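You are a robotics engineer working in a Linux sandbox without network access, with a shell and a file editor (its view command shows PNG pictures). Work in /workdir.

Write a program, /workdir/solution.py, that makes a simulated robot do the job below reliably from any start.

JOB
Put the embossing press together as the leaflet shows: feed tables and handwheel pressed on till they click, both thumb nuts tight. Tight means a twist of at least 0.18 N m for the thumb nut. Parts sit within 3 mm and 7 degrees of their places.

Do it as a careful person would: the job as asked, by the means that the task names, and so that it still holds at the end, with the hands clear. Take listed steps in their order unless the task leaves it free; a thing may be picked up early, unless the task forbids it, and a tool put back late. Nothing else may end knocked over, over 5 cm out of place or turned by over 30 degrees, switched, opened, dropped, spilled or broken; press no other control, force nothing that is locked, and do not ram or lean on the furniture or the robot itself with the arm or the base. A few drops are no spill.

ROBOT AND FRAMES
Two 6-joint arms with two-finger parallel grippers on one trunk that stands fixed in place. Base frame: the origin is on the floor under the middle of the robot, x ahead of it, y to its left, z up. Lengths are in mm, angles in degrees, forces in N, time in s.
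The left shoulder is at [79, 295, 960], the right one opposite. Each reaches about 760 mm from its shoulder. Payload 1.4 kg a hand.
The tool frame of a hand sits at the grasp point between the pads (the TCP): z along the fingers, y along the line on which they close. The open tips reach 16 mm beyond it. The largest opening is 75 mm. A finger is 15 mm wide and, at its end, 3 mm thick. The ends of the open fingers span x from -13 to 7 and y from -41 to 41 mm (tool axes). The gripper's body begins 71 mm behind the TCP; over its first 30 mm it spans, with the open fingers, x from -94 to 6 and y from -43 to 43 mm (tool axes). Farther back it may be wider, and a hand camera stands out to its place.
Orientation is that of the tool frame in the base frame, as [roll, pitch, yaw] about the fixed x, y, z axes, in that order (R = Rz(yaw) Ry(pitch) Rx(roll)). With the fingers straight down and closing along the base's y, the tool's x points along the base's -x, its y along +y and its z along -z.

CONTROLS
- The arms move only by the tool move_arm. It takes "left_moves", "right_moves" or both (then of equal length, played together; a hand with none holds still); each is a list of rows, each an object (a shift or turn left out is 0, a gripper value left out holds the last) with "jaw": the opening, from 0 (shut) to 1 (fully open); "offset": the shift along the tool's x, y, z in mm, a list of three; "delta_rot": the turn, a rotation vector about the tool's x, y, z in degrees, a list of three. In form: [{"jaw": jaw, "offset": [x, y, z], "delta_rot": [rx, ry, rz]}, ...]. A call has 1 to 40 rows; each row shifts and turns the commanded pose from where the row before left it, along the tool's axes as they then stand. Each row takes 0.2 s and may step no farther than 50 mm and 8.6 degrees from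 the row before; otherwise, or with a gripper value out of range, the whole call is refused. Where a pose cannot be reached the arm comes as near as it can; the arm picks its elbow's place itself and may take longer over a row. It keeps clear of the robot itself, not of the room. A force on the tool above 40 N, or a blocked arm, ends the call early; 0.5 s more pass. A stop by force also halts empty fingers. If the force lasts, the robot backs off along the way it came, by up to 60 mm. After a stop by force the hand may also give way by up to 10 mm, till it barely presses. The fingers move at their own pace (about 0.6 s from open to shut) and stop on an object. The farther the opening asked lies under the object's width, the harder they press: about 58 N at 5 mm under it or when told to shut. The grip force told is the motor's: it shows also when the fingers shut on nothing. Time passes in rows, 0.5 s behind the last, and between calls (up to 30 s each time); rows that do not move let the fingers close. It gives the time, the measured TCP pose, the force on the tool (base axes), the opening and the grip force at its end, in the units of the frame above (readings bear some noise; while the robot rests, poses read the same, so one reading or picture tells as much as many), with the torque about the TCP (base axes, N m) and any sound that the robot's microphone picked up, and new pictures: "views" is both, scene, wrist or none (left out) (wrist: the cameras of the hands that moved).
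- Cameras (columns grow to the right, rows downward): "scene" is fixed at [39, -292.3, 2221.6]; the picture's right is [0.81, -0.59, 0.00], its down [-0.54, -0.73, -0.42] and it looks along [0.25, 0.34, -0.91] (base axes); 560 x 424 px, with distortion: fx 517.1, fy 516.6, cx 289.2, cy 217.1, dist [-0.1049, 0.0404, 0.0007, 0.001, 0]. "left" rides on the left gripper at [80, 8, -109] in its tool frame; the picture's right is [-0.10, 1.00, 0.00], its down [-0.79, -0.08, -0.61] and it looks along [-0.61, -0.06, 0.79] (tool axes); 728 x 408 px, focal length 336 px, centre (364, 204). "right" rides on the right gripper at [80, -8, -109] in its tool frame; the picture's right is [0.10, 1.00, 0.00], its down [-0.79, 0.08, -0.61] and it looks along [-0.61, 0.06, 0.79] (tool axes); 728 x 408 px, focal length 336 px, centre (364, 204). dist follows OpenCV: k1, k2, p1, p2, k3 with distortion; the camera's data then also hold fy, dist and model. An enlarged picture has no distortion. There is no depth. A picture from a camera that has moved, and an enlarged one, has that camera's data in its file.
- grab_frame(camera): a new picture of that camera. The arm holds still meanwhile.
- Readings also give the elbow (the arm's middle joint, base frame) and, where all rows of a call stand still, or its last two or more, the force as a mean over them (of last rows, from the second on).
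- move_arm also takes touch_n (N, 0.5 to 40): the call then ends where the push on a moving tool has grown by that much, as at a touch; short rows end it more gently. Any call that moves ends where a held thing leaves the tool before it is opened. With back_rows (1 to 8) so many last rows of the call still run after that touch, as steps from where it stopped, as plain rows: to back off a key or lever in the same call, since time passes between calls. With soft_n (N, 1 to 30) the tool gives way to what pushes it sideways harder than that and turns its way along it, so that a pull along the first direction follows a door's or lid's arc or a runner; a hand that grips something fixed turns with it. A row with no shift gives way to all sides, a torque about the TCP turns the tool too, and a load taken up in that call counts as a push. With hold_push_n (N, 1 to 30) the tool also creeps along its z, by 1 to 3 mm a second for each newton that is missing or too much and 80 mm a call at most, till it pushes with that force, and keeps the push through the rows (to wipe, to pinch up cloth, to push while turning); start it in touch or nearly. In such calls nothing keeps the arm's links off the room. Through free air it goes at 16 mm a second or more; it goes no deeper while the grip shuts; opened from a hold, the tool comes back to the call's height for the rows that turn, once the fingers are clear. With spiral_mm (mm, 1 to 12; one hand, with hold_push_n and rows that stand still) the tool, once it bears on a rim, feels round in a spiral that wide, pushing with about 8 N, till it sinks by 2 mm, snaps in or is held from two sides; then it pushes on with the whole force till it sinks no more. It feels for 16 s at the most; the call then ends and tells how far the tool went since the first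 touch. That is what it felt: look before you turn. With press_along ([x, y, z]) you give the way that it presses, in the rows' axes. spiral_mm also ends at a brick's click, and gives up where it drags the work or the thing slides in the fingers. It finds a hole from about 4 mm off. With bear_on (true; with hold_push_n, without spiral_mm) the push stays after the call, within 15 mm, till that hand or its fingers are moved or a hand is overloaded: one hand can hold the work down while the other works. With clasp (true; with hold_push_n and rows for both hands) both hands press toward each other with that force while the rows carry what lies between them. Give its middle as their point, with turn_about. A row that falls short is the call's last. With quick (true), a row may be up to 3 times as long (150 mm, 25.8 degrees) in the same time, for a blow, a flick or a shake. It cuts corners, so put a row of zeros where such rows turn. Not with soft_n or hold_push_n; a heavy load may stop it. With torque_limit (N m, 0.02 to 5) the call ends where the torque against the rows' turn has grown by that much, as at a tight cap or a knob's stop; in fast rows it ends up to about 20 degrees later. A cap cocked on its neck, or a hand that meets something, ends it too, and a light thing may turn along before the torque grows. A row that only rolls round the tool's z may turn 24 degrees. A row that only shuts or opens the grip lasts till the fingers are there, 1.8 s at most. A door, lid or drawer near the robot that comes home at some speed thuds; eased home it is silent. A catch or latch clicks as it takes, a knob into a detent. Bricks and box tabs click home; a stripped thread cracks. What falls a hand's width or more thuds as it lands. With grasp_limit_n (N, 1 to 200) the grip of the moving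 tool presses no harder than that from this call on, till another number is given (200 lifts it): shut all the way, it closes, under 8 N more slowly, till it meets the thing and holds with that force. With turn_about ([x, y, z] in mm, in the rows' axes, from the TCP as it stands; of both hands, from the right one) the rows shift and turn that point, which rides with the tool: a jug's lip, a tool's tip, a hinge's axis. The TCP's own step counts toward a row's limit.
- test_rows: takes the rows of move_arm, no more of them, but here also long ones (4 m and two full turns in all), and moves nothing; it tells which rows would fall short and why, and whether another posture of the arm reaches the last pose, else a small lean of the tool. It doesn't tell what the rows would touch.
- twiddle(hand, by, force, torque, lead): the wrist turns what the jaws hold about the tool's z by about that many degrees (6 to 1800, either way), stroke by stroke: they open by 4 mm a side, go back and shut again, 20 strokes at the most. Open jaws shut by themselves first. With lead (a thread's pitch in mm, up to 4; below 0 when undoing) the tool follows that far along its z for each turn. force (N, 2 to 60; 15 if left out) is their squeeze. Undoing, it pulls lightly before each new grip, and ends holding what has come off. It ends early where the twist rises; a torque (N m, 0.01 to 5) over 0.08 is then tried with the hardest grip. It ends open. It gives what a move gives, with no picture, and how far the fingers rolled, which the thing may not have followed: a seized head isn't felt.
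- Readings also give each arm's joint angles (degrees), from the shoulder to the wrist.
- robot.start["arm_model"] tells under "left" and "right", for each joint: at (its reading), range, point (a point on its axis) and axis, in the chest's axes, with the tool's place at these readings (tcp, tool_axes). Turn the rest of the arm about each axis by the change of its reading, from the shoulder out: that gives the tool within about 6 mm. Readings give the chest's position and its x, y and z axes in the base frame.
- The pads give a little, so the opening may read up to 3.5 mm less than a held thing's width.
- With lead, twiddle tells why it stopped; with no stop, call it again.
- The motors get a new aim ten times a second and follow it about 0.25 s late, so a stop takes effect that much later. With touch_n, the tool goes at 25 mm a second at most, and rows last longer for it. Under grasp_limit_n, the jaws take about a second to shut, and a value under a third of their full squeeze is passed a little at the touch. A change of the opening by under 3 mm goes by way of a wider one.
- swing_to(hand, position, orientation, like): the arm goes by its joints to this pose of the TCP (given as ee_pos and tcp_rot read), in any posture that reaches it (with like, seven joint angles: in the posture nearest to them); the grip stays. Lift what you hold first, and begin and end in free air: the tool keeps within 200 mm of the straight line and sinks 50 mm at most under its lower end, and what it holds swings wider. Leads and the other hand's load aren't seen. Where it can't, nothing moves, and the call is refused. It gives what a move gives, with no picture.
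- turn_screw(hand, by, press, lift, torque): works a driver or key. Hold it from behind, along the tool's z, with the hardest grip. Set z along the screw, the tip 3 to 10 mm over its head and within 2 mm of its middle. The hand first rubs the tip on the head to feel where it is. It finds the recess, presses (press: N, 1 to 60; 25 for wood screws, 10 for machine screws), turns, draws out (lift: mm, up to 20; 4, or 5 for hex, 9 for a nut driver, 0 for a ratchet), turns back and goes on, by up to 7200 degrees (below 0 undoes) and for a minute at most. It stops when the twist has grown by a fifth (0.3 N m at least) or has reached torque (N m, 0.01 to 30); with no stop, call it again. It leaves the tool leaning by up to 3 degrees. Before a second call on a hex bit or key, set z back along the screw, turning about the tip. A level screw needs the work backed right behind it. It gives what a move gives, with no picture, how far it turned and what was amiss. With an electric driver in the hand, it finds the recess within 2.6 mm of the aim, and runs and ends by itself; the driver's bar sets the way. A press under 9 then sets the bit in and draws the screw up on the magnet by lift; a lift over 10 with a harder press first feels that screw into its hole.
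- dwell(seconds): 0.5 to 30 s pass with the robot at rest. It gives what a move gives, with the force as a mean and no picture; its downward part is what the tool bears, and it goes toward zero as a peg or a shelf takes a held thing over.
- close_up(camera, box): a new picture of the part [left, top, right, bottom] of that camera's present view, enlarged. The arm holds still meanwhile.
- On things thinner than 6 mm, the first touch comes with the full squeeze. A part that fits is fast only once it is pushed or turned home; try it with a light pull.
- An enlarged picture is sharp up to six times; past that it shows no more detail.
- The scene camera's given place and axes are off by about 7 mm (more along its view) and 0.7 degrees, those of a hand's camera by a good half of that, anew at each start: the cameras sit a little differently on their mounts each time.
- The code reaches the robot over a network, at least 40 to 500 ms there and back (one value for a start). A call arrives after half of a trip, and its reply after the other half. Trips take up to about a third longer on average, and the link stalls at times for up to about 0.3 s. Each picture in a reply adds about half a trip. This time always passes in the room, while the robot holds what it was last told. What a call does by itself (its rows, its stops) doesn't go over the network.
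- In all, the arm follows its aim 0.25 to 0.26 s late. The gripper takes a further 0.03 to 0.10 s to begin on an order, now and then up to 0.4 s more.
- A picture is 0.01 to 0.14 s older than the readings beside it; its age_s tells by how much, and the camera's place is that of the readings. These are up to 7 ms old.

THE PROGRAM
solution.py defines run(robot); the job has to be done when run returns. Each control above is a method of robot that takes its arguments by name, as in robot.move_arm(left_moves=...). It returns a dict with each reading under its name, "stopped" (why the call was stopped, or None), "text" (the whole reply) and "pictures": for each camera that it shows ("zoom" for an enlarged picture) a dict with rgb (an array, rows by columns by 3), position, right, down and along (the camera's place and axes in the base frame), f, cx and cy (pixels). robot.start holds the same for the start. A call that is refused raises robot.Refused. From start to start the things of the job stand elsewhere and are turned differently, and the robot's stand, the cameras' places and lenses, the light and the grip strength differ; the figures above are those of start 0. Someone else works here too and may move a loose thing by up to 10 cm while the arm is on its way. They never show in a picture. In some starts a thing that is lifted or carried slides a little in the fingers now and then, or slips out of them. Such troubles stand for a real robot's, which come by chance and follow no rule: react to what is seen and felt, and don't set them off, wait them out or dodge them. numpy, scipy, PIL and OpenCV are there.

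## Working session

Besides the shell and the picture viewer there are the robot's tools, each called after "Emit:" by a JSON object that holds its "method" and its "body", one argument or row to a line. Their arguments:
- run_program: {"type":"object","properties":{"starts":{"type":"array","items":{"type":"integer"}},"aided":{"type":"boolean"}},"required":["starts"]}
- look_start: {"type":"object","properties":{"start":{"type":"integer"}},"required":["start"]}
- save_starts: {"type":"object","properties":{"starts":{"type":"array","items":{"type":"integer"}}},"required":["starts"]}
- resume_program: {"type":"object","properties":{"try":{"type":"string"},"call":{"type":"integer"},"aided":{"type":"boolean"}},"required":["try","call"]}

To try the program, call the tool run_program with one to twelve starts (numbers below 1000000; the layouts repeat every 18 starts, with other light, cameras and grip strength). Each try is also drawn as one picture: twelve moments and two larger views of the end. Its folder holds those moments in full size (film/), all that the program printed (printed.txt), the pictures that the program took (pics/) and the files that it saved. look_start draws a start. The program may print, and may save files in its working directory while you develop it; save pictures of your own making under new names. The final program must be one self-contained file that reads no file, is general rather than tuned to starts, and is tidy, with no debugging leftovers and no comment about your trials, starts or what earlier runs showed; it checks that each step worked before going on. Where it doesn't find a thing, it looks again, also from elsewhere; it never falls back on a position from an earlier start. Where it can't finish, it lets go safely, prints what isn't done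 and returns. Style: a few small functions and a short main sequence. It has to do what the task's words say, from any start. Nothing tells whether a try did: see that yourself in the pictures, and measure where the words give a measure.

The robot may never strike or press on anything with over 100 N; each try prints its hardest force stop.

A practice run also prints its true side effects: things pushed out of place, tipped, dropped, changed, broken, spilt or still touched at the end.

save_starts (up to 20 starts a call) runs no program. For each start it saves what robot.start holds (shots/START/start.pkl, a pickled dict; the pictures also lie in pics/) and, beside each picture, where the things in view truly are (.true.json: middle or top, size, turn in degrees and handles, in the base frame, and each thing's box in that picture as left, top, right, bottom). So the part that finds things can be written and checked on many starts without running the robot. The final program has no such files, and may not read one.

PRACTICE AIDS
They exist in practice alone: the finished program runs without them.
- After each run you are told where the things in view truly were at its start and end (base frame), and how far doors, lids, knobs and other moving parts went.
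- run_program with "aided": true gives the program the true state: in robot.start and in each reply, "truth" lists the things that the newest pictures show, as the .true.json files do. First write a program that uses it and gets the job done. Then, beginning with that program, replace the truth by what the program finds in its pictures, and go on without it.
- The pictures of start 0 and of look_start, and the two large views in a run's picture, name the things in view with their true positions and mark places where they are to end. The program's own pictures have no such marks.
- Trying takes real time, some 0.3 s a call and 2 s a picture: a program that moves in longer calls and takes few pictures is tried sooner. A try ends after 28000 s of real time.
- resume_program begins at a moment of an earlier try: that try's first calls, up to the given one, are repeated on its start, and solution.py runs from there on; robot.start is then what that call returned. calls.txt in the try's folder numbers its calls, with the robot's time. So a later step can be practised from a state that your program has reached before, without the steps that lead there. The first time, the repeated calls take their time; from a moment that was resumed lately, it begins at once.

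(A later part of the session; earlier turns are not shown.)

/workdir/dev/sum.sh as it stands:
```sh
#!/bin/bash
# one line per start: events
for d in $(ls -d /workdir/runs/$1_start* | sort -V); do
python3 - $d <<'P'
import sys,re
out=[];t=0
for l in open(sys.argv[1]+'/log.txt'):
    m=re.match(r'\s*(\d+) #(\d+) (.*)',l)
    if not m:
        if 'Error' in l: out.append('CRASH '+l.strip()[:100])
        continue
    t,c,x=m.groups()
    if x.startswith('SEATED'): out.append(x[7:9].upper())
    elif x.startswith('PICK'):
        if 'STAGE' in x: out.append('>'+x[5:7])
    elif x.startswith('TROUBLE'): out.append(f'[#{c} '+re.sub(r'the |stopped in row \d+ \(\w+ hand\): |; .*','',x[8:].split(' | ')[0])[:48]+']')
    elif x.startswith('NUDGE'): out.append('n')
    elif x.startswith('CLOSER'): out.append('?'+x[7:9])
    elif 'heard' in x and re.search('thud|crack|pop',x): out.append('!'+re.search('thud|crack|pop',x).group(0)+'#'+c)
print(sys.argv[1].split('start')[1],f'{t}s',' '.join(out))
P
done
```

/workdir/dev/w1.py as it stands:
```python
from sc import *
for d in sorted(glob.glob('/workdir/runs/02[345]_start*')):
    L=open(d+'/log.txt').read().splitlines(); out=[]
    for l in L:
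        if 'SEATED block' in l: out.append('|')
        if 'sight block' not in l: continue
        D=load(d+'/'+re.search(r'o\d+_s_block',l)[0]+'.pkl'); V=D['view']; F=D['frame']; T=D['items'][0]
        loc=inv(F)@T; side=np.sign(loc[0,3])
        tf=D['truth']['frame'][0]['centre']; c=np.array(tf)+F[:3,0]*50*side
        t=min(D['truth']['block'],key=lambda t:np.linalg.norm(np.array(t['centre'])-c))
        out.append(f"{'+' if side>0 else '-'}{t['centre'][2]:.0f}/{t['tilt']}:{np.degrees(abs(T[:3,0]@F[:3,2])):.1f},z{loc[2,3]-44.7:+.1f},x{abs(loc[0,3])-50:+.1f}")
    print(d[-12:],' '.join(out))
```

Emit:
{"method": "run_program", "body": {
  "starts": [289,290,291,292,293,294,296,297,300,301,303,304],
  "aided": true
}}

```text
start 289: the program ran to its end; ended at 1143 s after 621 calls; force stops 0; side effects: none; picture: runs/026_start289/film.png
truly, at the start (base frame, mm): press frame middle [501.0, 65.0, 813.0], turned 87.0 degrees; steel roller middle [401.0, 232.0, 780.0], turned 180.0 degrees; brass roller middle [466.0, 240.0, 780.0], turned -180.0 degrees; bearing block middle [306.0, 199.0, 775.0], turned 133.0 degrees; bearing block middle [398.0, -296.0, 769.0], turned -171.0 degrees; bridge bar middle [470.0, -145.0, 778.0], turned -90.0 degrees; feed table middle [290.0, 262.0, 781.0], turned 4.0 degrees; thumb nut middle [255.0, -175.0, 768.0], turned -112.0 degrees; feed table middle [313.0, 132.0, 781.0], turned 111.0 degrees; thumb nut middle [325.0, 67.0, 774.0], turned -22.0 degrees; handwheel middle [391.0, -195.0, 790.0], turned 180.0 degrees; grey kit board middle [395.0, 50.0, 765.0], turned -90.0 degrees; rest block middle [470.0, -145.0, 773.0], turned -90.0 degrees; cutting plate middle [595.0, 231.0, 761.0],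 turned -85.0 degrees; tag die middle [562.0, -99.0, 764.0], turned -98.0 degrees; tree die middle [567.0, -153.0, 764.0], turned -84.0 degrees
truly, at the end (base frame, mm): press frame middle [408.0, 3.0, 814.0], turned -45.0 degrees; steel roller middle [414.0, -2.0, 798.0], turned -135.0 degrees; brass roller middle [408.0, 4.0, 827.0], turned -135.0 degrees; bearing block middle [372.0, 38.0, 812.0], turned 135.0 degrees; bearing block middle [443.0, -32.0, 812.0], turned -45.0 degrees; bridge bar middle [408.0, 3.0, 843.0], turned -46.0 degrees; feed table middle [382.0, -23.0, 796.0], turned -45.0 degrees; thumb nut middle [363.0, 29.0, 861.0], turned -37.0 degrees; feed table middle [434.0, 29.0, 796.0], turned 135.0 degrees; thumb nut middle [453.0, -23.0, 861.0], turned -39.0 degrees; handwheel middle [461.0, -49.0, 798.0], turned -135.0 degrees; press leaflet middle [430.0, 590.0, 893.0], turned -68.0 degrees; card blank middle [580.0, -420.0, 760.0], turned -83.0 degrees; card blank middle [570.0, -330.0, 760.0], turned -93.0 degrees; rest block middle [471.0, -145.0, 773.0], turned -90.0 degrees; card blank middle [575.0, -245.0, 760.0], turned -86.0 degrees
The press is put together.

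start 290: the program ran to its end; ended at 1533 s after 728 calls; force stops 0; side effects: none; picture: runs/026_start290/film.png
truly, at the start (base frame, mm): press frame middle [590.0, -46.0, 814.0], turned -112.0 degrees; steel roller middle [551.0, 132.0, 780.0], turned 180.0 degrees; brass roller middle [616.0, 140.0, 780.0], turned 180.0 degrees; bearing block middle [456.0, -292.0, 775.0], turned -98.0 degrees; bearing block middle [465.0, -356.0, 771.0], turned -97.0 degrees; bridge bar middle [589.0, -368.0, 770.0], turned 157.0 degrees; feed table middle [469.0, 210.0, 781.0], turned -162.0 degrees; thumb nut middle [598.0, -177.0, 774.0], turned 55.0 degrees; feed table middle [419.0, -148.0, 779.0], turned 101.0 degrees; thumb nut middle [415.0, 53.0, 768.0], turned -160.0 degrees; handwheel middle [541.0, -295.0, 790.0], turned 180.0 degrees; press leaflet middle [580.0, 490.0, 893.0], turned -68.0 degrees
truly, at the end (base frame, mm): press frame middle [469.0, -82.0, 814.0], turned -77.0 degrees; steel roller middle [471.0, -89.0, 798.0], turned -167.0 degrees; brass roller middle [469.0, -83.0, 826.0], turned -167.0 degrees; bridge bar middle [470.0, -82.0, 843.0], turned 103.0 degrees; feed table middle [433.0, -90.0, 796.0], turned 103.0 degrees; thumb nut middle [494.0, -128.0, 861.0], turned 108.0 degrees; feed table middle [505.0, -74.0, 796.0], turned 103.0 degrees; thumb nut middle [445.0, -36.0, 861.0], turned -99.0 degrees; handwheel middle [487.0, -155.0, 798.0], turned -167.0 degrees; press leaflet middle [580.0, 490.0, 893.0], turned -68.0 degrees
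The press is put together.

start 291: the program ran to its end; ended at 1434 s after 697 calls; force stops 0; side effects: none; picture: runs/026_start291/film.png
truly, at the start (base frame, mm): press frame middle [573.0, -43.0, 813.0], turned 3.0 degrees; steel roller middle [501.0, 132.0, 780.0], turned 180.0 degrees; brass roller middle [566.0, 140.0, 780.0], turned 180.0 degrees; bearing block middle [405.0, -380.0, 769.0], turned 170.0 degrees; bearing block middle [552.0, -349.0, 770.0], turned -113.0 degrees; bridge bar middle [570.0, -245.0, 778.0], turned -90.0 degrees; feed table middle [408.0, 102.0, 781.0], turned 43.0 degrees; thumb nut middle [369.0, -318.0, 768.0], turned -130.0 degrees; feed table middle [395.0, -69.0, 781.0], turned 174.0 degrees; thumb nut middle [601.0, -150.0, 774.0], turned 162.0 degrees; handwheel middle [491.0, -295.0, 790.0], turned 180.0 degrees; press leaflet middle [530.0, 490.0, 893.0], turned -68.0 degrees; rest block middle [570.0, -245.0, 773.0], turned -90.0 degrees; grey kit board middle [495.0, -50.0, 765.0], turned -90.0 degrees; tag die middle [662.0, -199.0, 764.0], turned -98.0 degrees; tree die middle [667.0, -253.0, 764.0], turned -84.0 degrees
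truly, at the end (base frame, mm): press frame middle [418.0, -105.0, 814.0], turned -76.0 degrees; steel roller middle [420.0, -112.0, 798.0], turned 14.0 degrees; brass roller middle [418.0, -104.0, 826.0], turned -166.0 degrees; bearing block middle [430.0, -153.0, 812.0], turned -76.0 degrees; bearing block middle [406.0, -56.0, 812.0], turned -76.0 degrees; bridge bar middle [418.0, -106.0, 843.0], turned -76.0 degrees; feed table middle [382.0, -114.0, 796.0], turned 104.0 degrees; thumb nut middle [443.0, -150.0, 861.0], turned -69.0 degrees; feed table middle [454.0, -96.0, 796.0], turned -76.0 degrees; thumb nut middle [393.0, -60.0, 861.0], turned 177.0 degrees; handwheel middle [436.0, -177.0, 798.0], turned -166.0 degrees; press leaflet middle [530.0, 490.0, 893.0], turned -68.0 degrees; rest block middle [565.0, -246.0, 773.0], turned -78.0 degrees
The press is put together.

start 292: the program ran to its end; ended at 1343 s after 723 calls; force stops 0; side effects: none; picture: runs/026_start292/film.png
truly, at the start (base frame, mm): press frame middle [445.0, -24.0, 814.0], turned -177.0 degrees; steel roller middle [401.0, 132.0, 780.0], turned 180.0 degrees; brass roller middle [466.0, 140.0, 780.0], turned 180.0 degrees; bearing block middle [262.0, -205.0, 769.0], turned -72.0 degrees; bearing block middle [306.0, -392.0, 769.0], turned 157.0 degrees; bridge bar middle [470.0, -245.0, 778.0], turned -90.0 degrees; feed table middle [295.0, 158.0, 781.0], turned 92.0 degrees; thumb nut middle [401.0, -414.0, 768.0], turned -96.0 degrees; feed table middle [273.0, -75.0, 780.0], turned -51.0 degrees; thumb nut middle [266.0, -269.0, 768.0], turned -98.0 degrees; handwheel middle [391.0, -295.0, 790.0], turned 180.0 degrees; rest block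 middle [470.0, -245.0, 773.0], turned -90.0 degrees; grey kit board middle [395.0, -50.0, 765.0], turned -90.0 degrees; tree die middle [567.0, -253.0, 764.0], turned -84.0 degrees; tag die middle [562.0, -199.0, 764.0], turned -98.0 degrees; die tray middle [590.0, -225.0, 765.0], turned -87.0 degrees
truly, at the end (base frame, mm): press frame middle [423.0, -48.0, 814.0], turned -75.0 degrees; steel roller middle [424.0, -55.0, 798.0], turned 15.0 degrees; brass roller middle [423.0, -48.0, 827.0], turned 15.0 degrees; bearing block middle [410.0, 1.0, 812.0], turned 105.0 degrees; bridge bar middle [423.0, -48.0, 843.0], turned -75.0 degrees; feed table middle [387.0, -57.0, 796.0], turned -75.0 degrees; feed table middle [458.0, -38.0, 796.0], turned -75.0 degrees; thumb nut middle [449.0, -92.0, 861.0], turned 23.0 degrees; handwheel middle [442.0, -120.0, 798.0], turned -165.0 degrees; press leaflet middle [430.0, 490.0, 893.0], turned -68.0 degrees; rest block middle [470.0, -246.0, 773.0], turned -90.0 degrees; card blank middle [570.0, -430.0, 760.0], turned -93.0 degrees; card blank middle [575.0, -345.0, 760.0], turned -86.0 degrees; card blank middle [580.0, -520.0, 760.0], turned -83.0 degrees; tree die middle [567.0, -253.0, 764.0], turned -84.0 degrees
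The press is put together.

start 293: the program ran to its end; ended at 1832 s after 838 calls; force stops 0; side effects: none; picture: runs/026_start293/film.png
truly, at the start (base frame, mm): press frame middle [407.0, 69.0, 814.0], turned 80.0 degrees; steel roller middle [401.0, 232.0, 780.0], turned 180.0 degrees; brass roller middle [466.0, 240.0, 780.0], turned 180.0 degrees; bearing block middle [269.0, -161.0, 769.0], turned -74.0 degrees; bearing block middle [412.0, -37.0, 775.0], turned -171.0 degrees; bridge bar middle [470.0, -145.0, 778.0], turned -90.0 degrees; feed table middle [298.0, 307.0, 781.0], turned -39.0 degrees; thumb nut middle [262.0, -37.0, 768.0], turned -3.0 degrees; feed table middle [275.0, 156.0, 780.0], turned -163.0 degrees; thumb nut middle [350.0, -86.0, 774.0], turned 19.0 degrees; handwheel middle [391.0, -195.0, 790.0], turned 180.0 degrees; grey kit board middle [395.0, 50.0, 765.0], turned -90.0 degrees; rest block middle [470.0, -145.0, 773.0], turned -90.0 degrees; cutting plate middle [595.0, 231.0, 761.0], turned -85.0 degrees; tag die middle [562.0, -99.0, 764.0], turned -98.0 degrees; press leaflet middle [430.0, 590.0, 893.0], turned -68.0 degrees
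truly, at the end (base frame, mm): press frame middle [338.0, 53.0, 814.0], turned 121.0 degrees; steel roller middle [335.0, 59.0, 798.0], turned 31.0 degrees; brass roller middle [339.0, 53.0, 827.0], turned 31.0 degrees; bearing block middle [365.0, 9.0, 812.0], turned -59.0 degrees; bearing block middle [313.0, 96.0, 812.0], turned -59.0 degrees; bridge bar middle [339.0, 52.0, 843.0], turned 120.0 degrees; feed table middle [370.0, 72.0, 796.0], turned -59.0 degrees; thumb nut middle [301.0, 89.0, 861.0], turned 66.0 degrees; feed table middle [307.0, 34.0, 796.0], turned -60.0 degrees; thumb nut middle [376.0, 17.0, 861.0], turned -103.0 degrees; handwheel middle [300.0, 116.0, 798.0], turned 31.0 degrees; press leaflet middle [430.0, 590.0, 893.0], turned -68.0 degrees; card blank middle [580.0, -420.0, 760.0], turned -83.0 degrees; card blank middle [570.0, -330.0, 760.0], turned -93.0 degrees
The press is put together.

start 294: the program ran to its end; ended at 1249 s after 724 calls; force stops 0; side effects: none; picture: runs/026_start294/film.png
truly, at the start (base frame, mm): press frame middle [465.0, 30.0, 814.0], turned 51.0 degrees; steel roller middle [401.0, 232.0, 780.0], turned 180.0 degrees; brass roller middle [466.0, 240.0, 780.0], turned 180.0 degrees; bearing block middle [325.0, 103.0, 775.0], turned 132.0 degrees; bearing block middle [255.0, -1.0, 769.0], turned -173.0 degrees; bridge bar middle [470.0, -145.0, 778.0], turned -90.0 degrees; feed table middle [296.0, 212.0, 781.0], turned -74.0 degrees; thumb nut middle [392.0, -304.0, 768.0], turned 84.0 degrees; feed table middle [275.0, -80.0, 780.0], turned -92.0 degrees; thumb nut middle [324.0, -190.0, 774.0], turned 113.0 degrees; handwheel middle [391.0, -195.0, 790.0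], turned 180.0 degrees; grey kit board middle [395.0, 50.0, 765.0], turned -90.0 degrees; rest block middle [470.0, -145.0, 773.0], turned -90.0 degrees; tag die middle [562.0, -99.0, 764.0], turned -98.0 degrees; cutting plate middle [595.0, 231.0, 761.0], turned -85.0 degrees; tree die middle [567.0, -153.0, 764.0], turned -84.0 degrees
truly, at the end (base frame, mm): press frame middle [372.0, 20.0, 814.0], turned -60.0 degrees; steel roller middle [376.0, 15.0, 798.0], turned -150.0 degrees; brass roller middle [371.0, 21.0, 827.0], turned -150.0 degrees; bearing block middle [397.0, -23.0, 812.0], turned -60.0 degrees; bearing block middle [347.0, 64.0, 812.0], turned -60.0 degrees; bridge bar middle [373.0, 20.0, 843.0], turned 120.0 degrees; feed table middle [404.0, 39.0, 796.0], turned -60.0 degrees; thumb nut middle [335.0, 57.0, 861.0], turned 126.0 degrees; feed table middle [340.0, 2.0, 796.0], turned 120.0 degrees; thumb nut middle [409.0, -16.0, 861.0], turned -174.0 degrees; handwheel middle [410.0, -43.0, 798.0], turned -150.0 degrees; press leaflet middle [430.0, 590.0, 893.0], turned -68.0 degrees; card blank middle [580.0, -420.0, 760.0], turned -83.0 degrees; card blank middle [570.0, -330.0, 760.0], turned -93.0 degrees; rest block middle [468.0, -146.0, 773.0], turned -89.0 degrees
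The press is put together.

start 296: the program ran to its end; ended at 1553 s after 736 calls; force stops 0; side effects: none; picture: runs/026_start296/film.png
truly, at the start (base frame, mm): press frame middle [449.0, 24.0, 814.0], turned -18.0 degrees; steel roller middle [401.0, 232.0, 780.0], turned 180.0 degrees; brass roller middle [466.0, 240.0, 780.0], turned 180.0 degrees; bearing block middle [259.0, -26.0, 769.0], turned 88.0 degrees; bearing block middle [272.0, -148.0, 770.0], turned 67.0 degrees; bridge bar middle [435.0, -291.0, 770.0], turned -161.0 degrees; feed table middle [294.0, 320.0, 781.0], turned 3.0 degrees; thumb nut middle [345.0, -104.0, 774.0], turned 109.0 degrees; feed table middle [274.0, 75.0, 780.0], turned 26.0 degrees; thumb nut middle [317.0, -234.0, 774.0], turned 58.0 degrees; handwheel middle [391.0, -195.0, 790.0], turned 180.0 degrees; grey kit board middle [395.0, 50.0, 765.0], turned -90.0 degrees; rest block middle [470.0, -145.0, 773.0], turned -90.0 degrees; cutting plate middle [595.0, 231.0, 761.0], turned -85.0 degrees; tag die middle [562.0, -99.0, 764.0], turned -98.0 degrees; tree die middle [567.0, -153.0, 764.0], turned -84.0 degrees
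truly, at the end (base frame, mm): press frame middle [392.0, 9.0, 814.0], turned -45.0 degrees; steel roller middle [398.0, 3.0, 798.0], turned -135.0 degrees; brass roller middle [391.0, 9.0, 827.0], turned -135.0 degrees; bearing block middle [356.0, 45.0, 812.0], turned 135.0 degrees; bearing block middle [427.0, -27.0, 812.0], turned 135.0 degrees; bridge bar middle [392.0, 8.0, 843.0], turned 135.0 degrees; feed table middle [418.0, 35.0, 796.0], turned -45.0 degrees; thumb nut middle [347.0, 35.0, 861.0], turned -100.0 degrees; feed table middle [366.0, -17.0, 796.0], turned 135.0 degrees; thumb nut middle [437.0, -17.0, 861.0], turned 54.0 degrees; handwheel middle [446.0, -44.0, 798.0], turned -135.0 degrees; press leaflet middle [430.0, 590.0, 893.0], turned -68.0 degrees; card blank middle [580.0, -420.0, 760.0], turned -83.0 degrees; card blank middle [570.0, -330.0, 760.0], turned -93.0 degrees; rest block middle [470.0, -145.0, 773.0], turned -90.0 degrees; card blank middle [575.0, -245.0, 760.0], turned -86.0 degrees
The press is put together.

start 297: the program ran to its end; ended at 1333 s after 702 calls; force stops 0; side effects: none; picture: runs/026_start297/film.png
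truly, at the start (base frame, mm): press frame middle [530.0, -112.0, 813.0], turned -177.0 degrees; steel roller middle [451.0, 82.0, 780.0], turned 180.0 degrees; brass roller middle [516.0, 90.0, 780.0], turned 180.0 degrees; bearing block middle [320.0, -345.0, 769.0], turned 62.0 degrees; bearing block middle [383.0, -221.0, 775.0], turned 89.0 degrees; bridge bar middle [520.0, -295.0, 778.0], turned -90.0 degrees; feed table middle [377.0, 135.0, 781.0], turned -93.0 degrees; thumb nut middle [340.0, -238.0, 774.0], turned 74.0 degrees; feed table middle [417.0, -148.0, 781.0], turned -119.0 degrees; thumb nut middle [329.0, -87.0, 772.0], turned -119.0 degrees; handwheel middle [441.0, -345.0, 790.0], turned 180.0 degrees; press leaflet middle [480.0, 440.0, 893.0], turned -68.0 degrees; grey kit board middle [445.0, -100.0, 765.0], turned -90.0 degrees; rest block middle [520.0, -295.0, 773.0], turned -90.0 degrees; tag die middle [612.0, -249.0, 764.0], turned -98.0 degrees; tree die middle [617.0, -303.0, 764.0], turned -84.0 degrees
truly, at the end (base frame, mm): press frame middle [447.0, -91.0, 814.0], turned -75.0 degrees; steel roller middle [448.0, -99.0, 798.0], turned 15.0 degrees; brass roller middle [447.0, -91.0, 827.0], turned 15.0 degrees; bearing block middle [434.0, -43.0, 812.0], turned 105.0 degrees; bearing block middle [460.0, -139.0, 812.0], turned 105.0 degrees; bridge bar middle [446.0, -91.0, 843.0], turned -75.0 degrees; feed table middle [482.0, -82.0, 796.0], turned -75.0 degrees; thumb nut middle [420.0, -47.0, 861.0], turned -126.0 degrees; feed table middle [411.0, -101.0, 796.0], turned -75.0 degrees; thumb nut middle [473.0, -136.0, 861.0], turned 143.0 degrees; handwheel middle [466.0, -163.0, 798.0], turned -165.0 degrees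; press leaflet middle [480.0, 440.0, 893.0], turned -68.0 degrees; rest block middle [518.0, -295.0, 773.0], turned -90.0 degrees
The press is put together.

start 300: the program ran to its end; ended at 1391 s after 793 calls; force stops 0; side effects: none; picture: runs/026_start300/film.png
truly, at the start (base frame, mm): press frame middle [380.0, 0.0, 814.0], turned -90.0 degrees; steel roller middle [351.0, 182.0, 780.0], turned 180.0 degrees; brass roller middle [416.0, 190.0, 780.0], turned 180.0 degrees; bearing block middle [224.0, -40.0, 770.0], turned -100.0 degrees; bearing block middle [398.0, -98.0, 775.0], turned -174.0 degrees; bridge bar middle [420.0, -195.0, 778.0], turned -90.0 degrees; feed table middle [222.0, 217.0, 780.0], turned -177.0 degrees; thumb nut middle [286.0, -198.0, 774.0], turned 142.0 degrees; feed table middle [262.0, 38.0, 781.0], turned 121.0 degrees; thumb nut middle [226.0, -174.0, 770.0], turned 59.0 degrees; handwheel middle [341.0, -245.0, 790.0], turned 180.0 degrees; rest block middle [420.0, -195.0, 773.0], turned -90.0 degrees; grey kit board middle [345.0, 0.0, 765.0], turned -90.0 degrees; tag die middle [512.0, -149.0, 764.0], turned -98.0 degrees; tree die middle [517.0, -203.0, 764.0], turned -84.0 degrees; cutting plate middle [545.0, 181.0, 761.0], turned -85.0 degrees
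truly, at the end (base frame, mm): press frame middle [391.0, 19.0, 814.0], turned -77.0 degrees; steel roller middle [393.0, 12.0, 798.0], turned -166.0 degrees; brass roller middle [391.0, 19.0, 827.0], turned -167.0 degrees; bearing block middle [379.0, 68.0, 812.0], turned -76.0 degrees; bearing block middle [403.0, -30.0, 812.0], turned -76.0 degrees; bridge bar middle [391.0, 20.0, 843.0], turned -77.0 degrees; feed table middle [355.0, 10.0, 796.0], turned 103.0 degrees; thumb nut middle [416.0, -27.0, 861.0], turned 139.0 degrees; feed table middle [427.0, 28.0, 796.0], turned 104.0 degrees; thumb nut middle [367.0, 64.0, 861.0], turned 22.0 degrees; handwheel middle [409.0, -53.0, 798.0], turned -166.0 degrees; press leaflet middle [380.0, 540.0, 893.0], turned -68.0 degrees; card blank middle [520.0, -380.0, 760.0], turned -93.0 degrees; card blank middle [530.0, -470.0, 760.0], turned -83.0 degrees; rest block middle [421.0, -195.0, 773.0], turned -90.0 degrees; card blank middle [525.0, -295.0, 760.0], turned -86.0 degrees
The press is put together.

start 301: the program ran to its end; ended at 1614 s after 685 calls; force stops 0; side effects: none; picture: runs/026_start301/film.png
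truly, at the start (base frame, mm): press frame middle [519.0, -1.0, 814.0], turned -69.0 degrees; steel roller middle [451.0, 182.0, 780.0], turned 180.0 degrees; brass roller middle [516.0, 190.0, 780.0], turned 180.0 degrees; bearing block middle [306.0, 51.0, 769.0], turned -28.0 degrees; bearing block middle [359.0, -22.0, 775.0], turned 107.0 degrees; bridge bar middle [520.0, -195.0, 778.0], turned -90.0 degrees; feed table middle [374.0, -81.0, 781.0], turned -100.0 degrees; thumb nut middle [417.0, -188.0, 774.0], turned 12.0 degrees; feed table middle [385.0, 110.0, 781.0], turned -51.0 degrees; thumb nut middle [328.0, -247.0, 771.0], turned 43.0 degrees; handwheel middle [441.0, -245.0, 790.0], turned 180.0 degrees; press leaflet middle [480.0, 540.0, 893.0], turned -68.0 degrees
truly, at the end (base frame, mm): press frame middle [375.0, -58.0, 814.0], turned -61.0 degrees; steel roller middle [378.0, -64.0, 798.0], turned -151.0 degrees; brass roller middle [374.0, -58.0, 827.0], turned -151.0 degrees; bearing block middle [399.0, -102.0, 812.0], turned -61.0 degrees; bearing block middle [350.0, -14.0, 812.0], turned -61.0 degrees; bridge bar middle [375.0, -58.0, 843.0], turned -61.0 degrees; feed table middle [407.0, -40.0, 796.0], turned -61.0 degrees; thumb nut middle [411.0, -95.0, 861.0], turned 65.0 degrees; feed table middle [342.0, -76.0, 796.0], turned -61.0 degrees; thumb nut middle [339.0, -21.0, 861.0], turned 159.0 degrees; handwheel middle [411.0, -123.0, 798.0], turned -151.0 degrees; press leaflet middle [480.0, 540.0, 893.0], turned -68.0 degrees; rest block middle [520.0, -195.0, 773.0], turned -90.0 degrees
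The press is put together.

start 303: the program ran to its end; ended at 1397 s after 722 calls; force stops 0; side effects: none; picture: runs/026_start303/film.png
truly, at the start (base frame, mm): press frame middle [528.0, -113.0, 813.0], turned 175.0 degrees; steel roller middle [451.0, 82.0, 780.0], turned 180.0 degrees; brass roller middle [516.0, 90.0, 780.0], turned 180.0 degrees; bearing block middle [399.0, -396.0, 772.0], turned 65.0 degrees; bearing block middle [358.0, -158.0, 775.0], turned -71.0 degrees; bridge bar middle [520.0, -295.0, 778.0], turned -90.0 degrees; feed table middle [327.0, 113.0, 780.0], turned -175.0 degrees; thumb nut middle [328.0, -280.0, 771.0], turned -138.0 degrees; feed table middle [353.0, -60.0, 781.0], turned 141.0 degrees; thumb nut middle [373.0, -339.0, 774.0], turned -96.0 degrees; handwheel middle [441.0, -345.0, 790.0], turned 180.0 degrees; grey kit board middle [445.0, -100.0, 765.0], turned -90.0 degrees; rest block middle [520.0, -295.0, 773.0], turned -90.0 degrees; tag die middle [612.0, -249.0, 764.0], turned -98.0 degrees; tree die middle [617.0, -303.0, 764.0], turned -84.0 degrees; cutting plate middle [645.0, 81.0, 761.0], turned -85.0 degrees
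truly, at the end (base frame, mm): press frame middle [448.0, -91.0, 814.0], turned -75.0 degrees; steel roller middle [450.0, -98.0, 798.0], turned -165.0 degrees; brass roller middle [448.0, -90.0, 827.0], turned -165.0 degrees; bearing block middle [435.0, -43.0, 812.0], turned -75.0 degrees; bearing block middle [461.0, -139.0, 812.0], turned -75.0 degrees; bridge bar middle [448.0, -92.0, 843.0], turned 105.0 degrees; feed table middle [484.0, -82.0, 796.0], turned 105.0 degrees; thumb nut middle [422.0, -47.0, 861.0], turned -37.0 degrees; feed table middle [412.0, -101.0, 796.0], turned -75.0 degrees; thumb nut middle [474.0, -136.0, 861.0], turned -8.0 degrees; handwheel middle [467.0, -163.0, 798.0], turned -165.0 degrees; press leaflet middle [484.0, 442.0, 893.0], turned -67.0 degrees; rest block middle [519.0, -295.0, 773.0], turned -90.0 degrees; card blank middle [620.0, -480.0, 760.0], turned -93.0 degrees
The press is put together.

start 304: the program ran to its end; ended at 1661 s after 822 calls; force stops 0; side effects: none; picture: runs/026_start304/film.png
truly, at the start (base frame, mm): press frame middle [505.0, 60.0, 814.0], turned -52.0 degrees; steel roller middle [551.0, 232.0, 780.0], turned 180.0 degrees; brass roller middle [616.0, 240.0, 780.0], turned 180.0 degrees; bearing block middle [454.0, -179.0, 775.0], turned 173.0 degrees; bearing block middle [619.0, -38.0, 775.0], turned 6.0 degrees; bridge bar middle [620.0, -145.0, 778.0], turned -90.0 degrees; feed table middle [418.0, 291.0, 779.0], turned 83.0 degrees; thumb nut middle [510.0, -84.0, 774.0], turned -32.0 degrees; feed table middle [413.0, 206.0, 775.0], turned -89.0 degrees; thumb nut middle [564.0, -327.0, 768.0], turned -149.0 degrees; handwheel middle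 [541.0, -195.0, 790.0], turned 180.0 degrees; grey kit board middle [545.0, 50.0, 765.0], turned -90.0 degrees
truly, at the end (base frame, mm): press frame middle [479.0, 104.0, 814.0], turned -105.0 degrees; steel roller middle [478.0, 97.0, 798.0], turned 165.0 degrees; brass roller middle [479.0, 104.0, 827.0], turned 165.0 degrees; bearing block middle [466.0, 55.0, 812.0], turned 75.0 degrees; bearing block middle [492.0, 153.0, 812.0], turned -105.0 degrees; bridge bar middle [480.0, 105.0, 843.0], turned 75.0 degrees; feed table middle [444.0, 114.0, 796.0], turned 74.0 degrees; thumb nut middle [479.0, 156.0, 861.0], turned 25.0 degrees; feed table middle [515.0, 94.0, 796.0], turned -105.0 degrees; thumb nut middle [479.0, 52.0, 861.0], turned -98.0 degrees; handwheel middle [460.0, 32.0, 798.0], turned 165.0 degrees; press leaflet middle [580.0, 590.0, 893.0], turned -68.0 degrees
The press is put together.
```

```bash
cd /workdir; bash dev/sum.sh 026; cd dev; sed -i 's/02\[345\]/026/' w1.py; python3 w1.py; grep -h "tips\|sight steel" ../runs/026_*/log.txt | cut -c1-120
```

```text
289 1143s ?wh >fr TA TA ST BL n BL BR BR NU NU WH
290 1533s [#24 press frame was not made out] ?wh ?br >fr TA TA >fr ST BL >bl BL BR >br BR NU NU WH
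291 1434s ?wh >nu >fr TA TA >fr ST BL >bl BL BR BR NU NU WH
292 1343s ?bl ?br ?wh >fr TA TA ST BL BL BR BR NU NU WH
293 1831s ?bl ?wh ?wh >fr TA >ta TA ST BL BL BR BR [#436 nut does not go in] NU NU WH
294 1249s ?wh >fr TA TA ST [#179 block is not where it was] BL BL BR [#296 bridge is not where it was] BR NU NU WH
296 1553s ?br ?wh >fr TA TA ST BL >bl n n BL BR BR NU [#499 nut lies otherwise than it seemed] NU WH
297 1333s ?bl ?wh >fr TA [#128 table lies otherwise than it seemed] [#140 right hand is held up] [#152 right hand is held up] [#164 right hand is held up] [#179 fingers missed table] >ta TA >fr ST BL BL BR BR NU NU WH
300 1391s ?nu ?wh ?bl ?ta >fr TA >ta [#230 table lies otherwise than it seemed] [#241 table lies otherwise than it seemed] >ta TA ST n BL BL BR BR [#462 nut lies otherwise than it seemed] NU >nu NU WH
301 1613s ?wh ?wh >fr >fr TA TA >bl >fr ST BL BL BR BR NU NU WH
303 1397s [#25 press frame was not made out] ?ta ?wh >fr >fr [#159 table lies otherwise than it seemed] TA TA >fr ST [#274 block lies otherwise than it seemed] BL >bl BL BR BR NU NU WH
304 1661s ?nu ?ta ?wh ?wh >fr TA TA >fr ST BL >bl [#291 block is not where it was] >bl n BL BR >br BR >nu NU >nu NU WH
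026_start289 -812/0:0.5,z+1.6,x+0.1 -812/0:0.3,z-0.3,x+0.2 | +814/8:7.9,z+1.9,x+0.0 +812/0:0.1,z-0.9,x+0.6 +812/0:1.4,z-0.3,x+0.6 |
026_start290 +812/0:0.1,z-0.5,x+0.4 +812/0:0.6,z-0.6,x+0.4 | -812/0:0.2,z+0.0,x+0.3 -812/0:0.3,z-0.0,x+0.5 |
026_start291 +812/1:0.3,z+0.8,x-0.5 +812/1:0.7,z-0.3,x-0.5 | -812/0:0.2,z-0.1,x+0.4 -812/0:0.6,z+0.1,x+0.6 |
026_start292 +812/1:0.2,z-1.0,x+0.2 +812/1:0.5,z-0.3,x+0.1 | -812/1:0.1,z-0.3,x-0.1 -812/1:0.2,z+1.1,x-0.7 |
026_start293 -812/0:0.1,z-1.2,x+0.6 -812/0:0.2,z-0.6,x+0.4 | +812/0:1.1,z+0.5,x-0.3 +812/0:0.3,z+0.2,x+0.1 |
026_start294 -812/0:0.9,z-1.0,x+0.4 -812/0:0.2,z-0.5,x+0.4 | +812/0:0.0,z+0.7,x+0.6 +812/0:0.3,z+2.2,x-0.7 |
026_start296 -812/3:0.2,z-1.8,x+0.6 -812/3:0.1,z-0.3,x+0.4 | +815/8:7.9,z+0.7,x-0.0 +815/6:7.2,z+1.2,x+0.2 +812/0:0.1,z+0.4,x+0.8 +812/0:0.9,z-0.7,x+0.7 |
026_start297 +812/1:0.0,z-0.5,x+0.1 +812/1:0.3,z-0.4,x+0.0 | -812/2:0.0,z-0.2,x+0.3 -812/2:0.3,z+0.0,x+0.3 |
026_start300 -814/7:6.9,z-0.7,x+0.0 -812/0:0.3,z-1.2,x+0.6 -812/0:0.0,z-0.8,x+0.4 | +812/0:0.2,z+1.9,x+0.2 +812/0:0.3,z-0.6,x+0.2 |
026_start301 +812/1:0.1,z+1.7,x+0.5 +812/1:0.5,z-0.6,x+0.4 | -812/3:0.4,z-0.2,x+0.8 -812/3:0.5,z+1.1,x+1.3 |
026_start303 +812/0:0.1,z-0.8,x+0.5 +812/0:0.5,z-0.8,x+0.3 | -812/0:0.0,z+0.0,x+0.4 -812/0:0.2,z+0.1,x+0.6 |
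026_start304 +812/0:0.2,z-0.3,x+0.4 +812/0:0.1,z-0.5,x+0.0 | -815/8:7.0,z+0.4,x+0.1 -812/2:0.0,z-0.3,x+0.8 -812/2:0.2,z-1.0,x+0.0 |
   268 #188   tips 49.06
   272 #191   sight steel 0.87 186 in seat axes [-0.6  0.2 -0.7 -0.  -0.4  0.1] relerr[-0.7 -0.2 -2.5] o077_s_steel
   476 #270   tips 54.29
   480 #273   sight steel 0.84 124 in seat axes [-0.3  0.4 -0.4  0.  -0.   0.1] relerr[-0.8 -1.3 -2.4] o088_s_steel
   457 #267   tips 48.99
   461 #270   sight steel 0.86 148 in seat axes [-1.3 -0.4  0.3 -0.   0.2  0. ] relerr[-1.  -0.7 -1.7] o111_s_steel
   379 #231   tips 45.06
   383 #234   sight steel 0.85 148 in seat axes [ 0.1 -0.2 -0.3 -0.  -0.2 -0.2] relerr[-1.4 -1.8 -2.1] o087_s_steel
   441 #229   tips 48.19
   445 #232   sight steel 0.78 149 in seat axes [ 0.6  0.4  1.   0.1 -0.3 -0.1] relerr[ 0.9  0.2 -0.9] o090_s_steel
   248 #170   tips 47.24
   252 #173   sight steel 0.83 181 in seat axes [-0.2  0.3 -0.4 -0.1 -0.3  0.1] relerr[-0.9 -0.7 -2.4] o053_s_steel
   353 #202   tips 48.19
   357 #205   sight steel 0.73 208 in seat axes [-0.7  0.3  0.8 -0.   0.2  0.1] relerr[-2.1 -0.5 -1.1] o073_s_steel
   476 #284   tips 45.91
   480 #287   sight steel 0.81 116 in seat axes [-0.3 -0.4 -0.4  0.   0.1  0.1] relerr[-1.6 -0.8 -2.3] o093_s_steel
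   446 #319   tips 49.24
   449 #322   sight steel 0.78 183 in seat axes [-1.1  0.5  0.7 -0.1 -0.1  0.2] relerr[-2.3 -0.8 -1.3] o143_s_steel
   570 #270   tips 48.42
   574 #273   sight steel 0.85 186 in seat axes [-0.2  0.4 -0.4 -0.1 -0.3 -0. ] relerr[-0.7 -1.  -2.4] o075_s_steel
   441 #265   tips 51.11
   445 #268   sight steel 0.89 137 in seat axes [ 0.5 -0.4 -0.7 -0.   0.   0.1] relerr[ 0.1 -0.6 -2. ] o094_s_steel
   386 #250   tips 50.43
   389 #253   sight steel 0.76 186 in seat axes [-1.3  0.3  1.1 -0.   0.1  0. ] relerr[-0.5  0.7 -0.6] o107_s_steel
```

```bash
cd /workdir; awk '{c=substr($2,2)+0} c>=118 && c<=200' runs/026_start297/log.txt | grep -v "recognise\|have\|plausible" | cut -c1-230
```

```text
   189 #118 locate frame 5 0.7 749 moved [-0.1  0.2  0.3  0.1 -0.1 -0. ] true[519.0, -68.0, 814.0] y-104.0 t0 err[10.7 -0.5  3.6] o055_l_frame 0.2s
   189 #118   gauge table grip moved [-0.   0.   0.1  0.  -0.  -0. ] in seat axes [ 0.4  0.2  6.5 -0.  -0.1 -0.2] relerr[ 1.3 -0.  -2. ] w 38.7
   191 #119    !! heard: snap
   191 #119     height 0.29
   191 #119     height 0.29
   196 #122 SEATED table
   196 #122 PICK table right cost 4.6 w40 tilt-30 skew0 from [387.9 135.9 780.5  86.5   0.4] to [565.3 -78.3 797.4  75.2   1.2] SEAT
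   204 #127     land right [ 0.3 -0.7 -0.3 -0.1 -0.   0.1]
   204 #128 locate table 18 0.54 199 moved [-14.2  -5.2  -1.3  -2.2   0.9   4.1] true[404.0, 84.0, 781.0] y-87.0 t0 err[-30.3  46.8  -1.8] o056_l_table 0.4s
   204 #128 TROUBLE the table lies otherwise than it seemed | look_before_picking < pick < install < watched
   214 #134 locate frame 25 0.74 1479 moved [ 0.9 -3.2 -0.5 -0.8  0.2  0.1] true[519.0, -68.0, 814.0] y-104.0 t0 err[11.6 -3.6  3.2] o058_l_frame 0.4s
   214 #134    frame [ 530.6  -71.6  769.2 -104.7    0.5] rests [array([524.6,  89.4]), array([459.5,  90.4]), array([ 533. , -298.8]), array([ 449.3, -349.2])] missing []
   214 #134 PICK table right cost 5.2 w40 tilt-30 skew0 from [374.4 115.3 783.9  87.8   6.4] to [566.3 -81.1 796.9  75.3   0.5] SEAT
   223 #138     land right [-0.4 -0.  -0.9  0.  -0.2 -0. ]
   223 #139 locate table 18 0.63 189 moved [-3.2  0.6 -7.3 -1.2  0.9  0.8] true[404.0, 84.0, 781.0] y-87.0 t0 err[-32.8  31.9  -4.4] o059_l_table 0.3s
   226 #140     land right [ -7.  -12.  -16.6  -3.3   2.   -0.9]
   226 #140 TROUBLE the right hand is held up | land < pick < install < watched
   236 #146 locate frame 25 0.73 1509 moved [ 0.  -0.3 -0.6 -0.1  0.  -0. ] true[519.0, -68.0, 814.0] y-104.0 t0 err[11.6 -3.9  2.6] o061_l_frame 0.5s
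   236 #146    frame [ 530.7  -71.9  768.5 -104.7    0.4] rests [array([524.6,  89.4]), array([459.5,  90.4]), array([ 533. , -298.8]), array([ 449.3, -349.2])] missing []
   236 #146 PICK table right cost 6.8 w40 tilt-30 skew0 from [371.2 115.9 776.6  88.6   5. ] to [566.4 -81.3 796.2  75.3   0.4] SEAT
   245 #150     land right [-1.1  0.1  0.3  0.2  0.   0.1]
   245 #151 locate table 18 0.62 199 moved [-0.2  0.2 -0.9 -0.3  0.2  0.2] true[407.0, 85.0, 781.0] y-87.0 t0 err[-36.   31.1  -5.3] o062_l_table 0.3s
   248 #152     land right [ -6.6 -13.  -17.6  -3.5   1.8  -1. ]
   248 #152 TROUBLE the right hand is held up | land < pick < install < watched
   258 #158 locate frame 25 0.72 1504 moved [ 0.1 -0.  -0.1  0.   0.   0. ] true[519.0, -68.0, 814.0] y-104.0 t0 err[11.7 -3.9  2.5] o064_l_frame 0.5s
   258 #158    frame [ 530.7  -71.9  768.4 -104.6    0.4] rests [array([524.6,  89.4]), array([459.5,  90.4]), array([ 533. , -298.8]), array([ 449.3, -349.2])] missing []
   258 #158 PICK table right cost 7.3 w40 tilt-30 skew0 from [371.  116.1 775.7 -91.2   4.7] to [ 566.5  -81.4  796.1 -104.6    0.4] SEAT
   267 #162     land right [-1.2  0.   0.4  0.  -0.1 -0.1]
   267 #163 locate table 18 0.63 199 moved [ 0.4 -0.6 -0.1 -0.1 -0.  -0.1] true[411.0, 86.0, 781.0] y-86.0 t0 err[-39.5  29.5  -5.4] o065_l_table 0.3s
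   270 #164     land right [ -8.  -13.7 -19.3  -3.5   2.1  -0.3]
   270 #164 TROUBLE the right hand is held up | land < pick < install < watched
   280 #170 locate frame 25 0.73 1505 moved [ 0.  -0.2  0.1 -0.1  0.  -0. ] true[519.0, -68.0, 814.0] y-104.0 t0 err[11.7 -4.1  2.7] o067_l_frame 0.5s
   280 #170    frame [ 530.7  -72.1  768.5 -104.7    0.4] rests [array([524.6,  89.4]), array([459.5,  90.4]), array([ 533. , -298.8]), array([ 449.3, -349.2])] missing []
   280 #170 PICK table right cost 7.9 w40 tilt-30 skew0 from [371.5 115.5 775.6  88.7   4.7] to [566.5 -81.6 796.2  75.3   0.4] SEAT
   290 #174     land right [-1.3  0.2 -0.4  0.2  0.2  0. ]
   290 #175 locate table 18 0.63 199 moved [ 0.5 -0.3  0.4 -0.1 -0.1 -0.1] true[414.0, 85.0, 781.0] y-86.0 t0 err[-42.   30.2  -4.9] o068_l_table 0.3s
   295 #177     land right [ 1.9  1.2 -3.   0.2 -0.3 -0.2]
   299 #179 TROUBLE the fingers missed the table | pick < install < watched
   308 #185 locate frame 25 0.73 1503 moved [ 0.2  0.2  0.   0.1 -0.1 -0. ] true[519.0, -68.0, 814.0] y-104.0 t0 err[11.9 -3.9  2.6] o070_l_frame 0.5s
   319 #190 look left o071_wide [-35.7  -9.7 108.9  73.    1.2 -35.5]
   319 #196    frame [ 531.   -71.9  768.5 -104.7    0.4] rests [array([524.6,  89.4]), array([459.5,  90.4]), array([ 533. , -298.8]), array([ 449.3, -349.2])] missing []
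   319 #196 PICK table left cost 4.8 w58 tilt-10 skew0 from [427.5  84.  780.5 -90.5   0.4] to [ 369.3  163.4  780.3 -104.7    0. ] STAGE
   338 #200     land left [-0.   1.  -0.4  0.2 -0.1  0.1]
```

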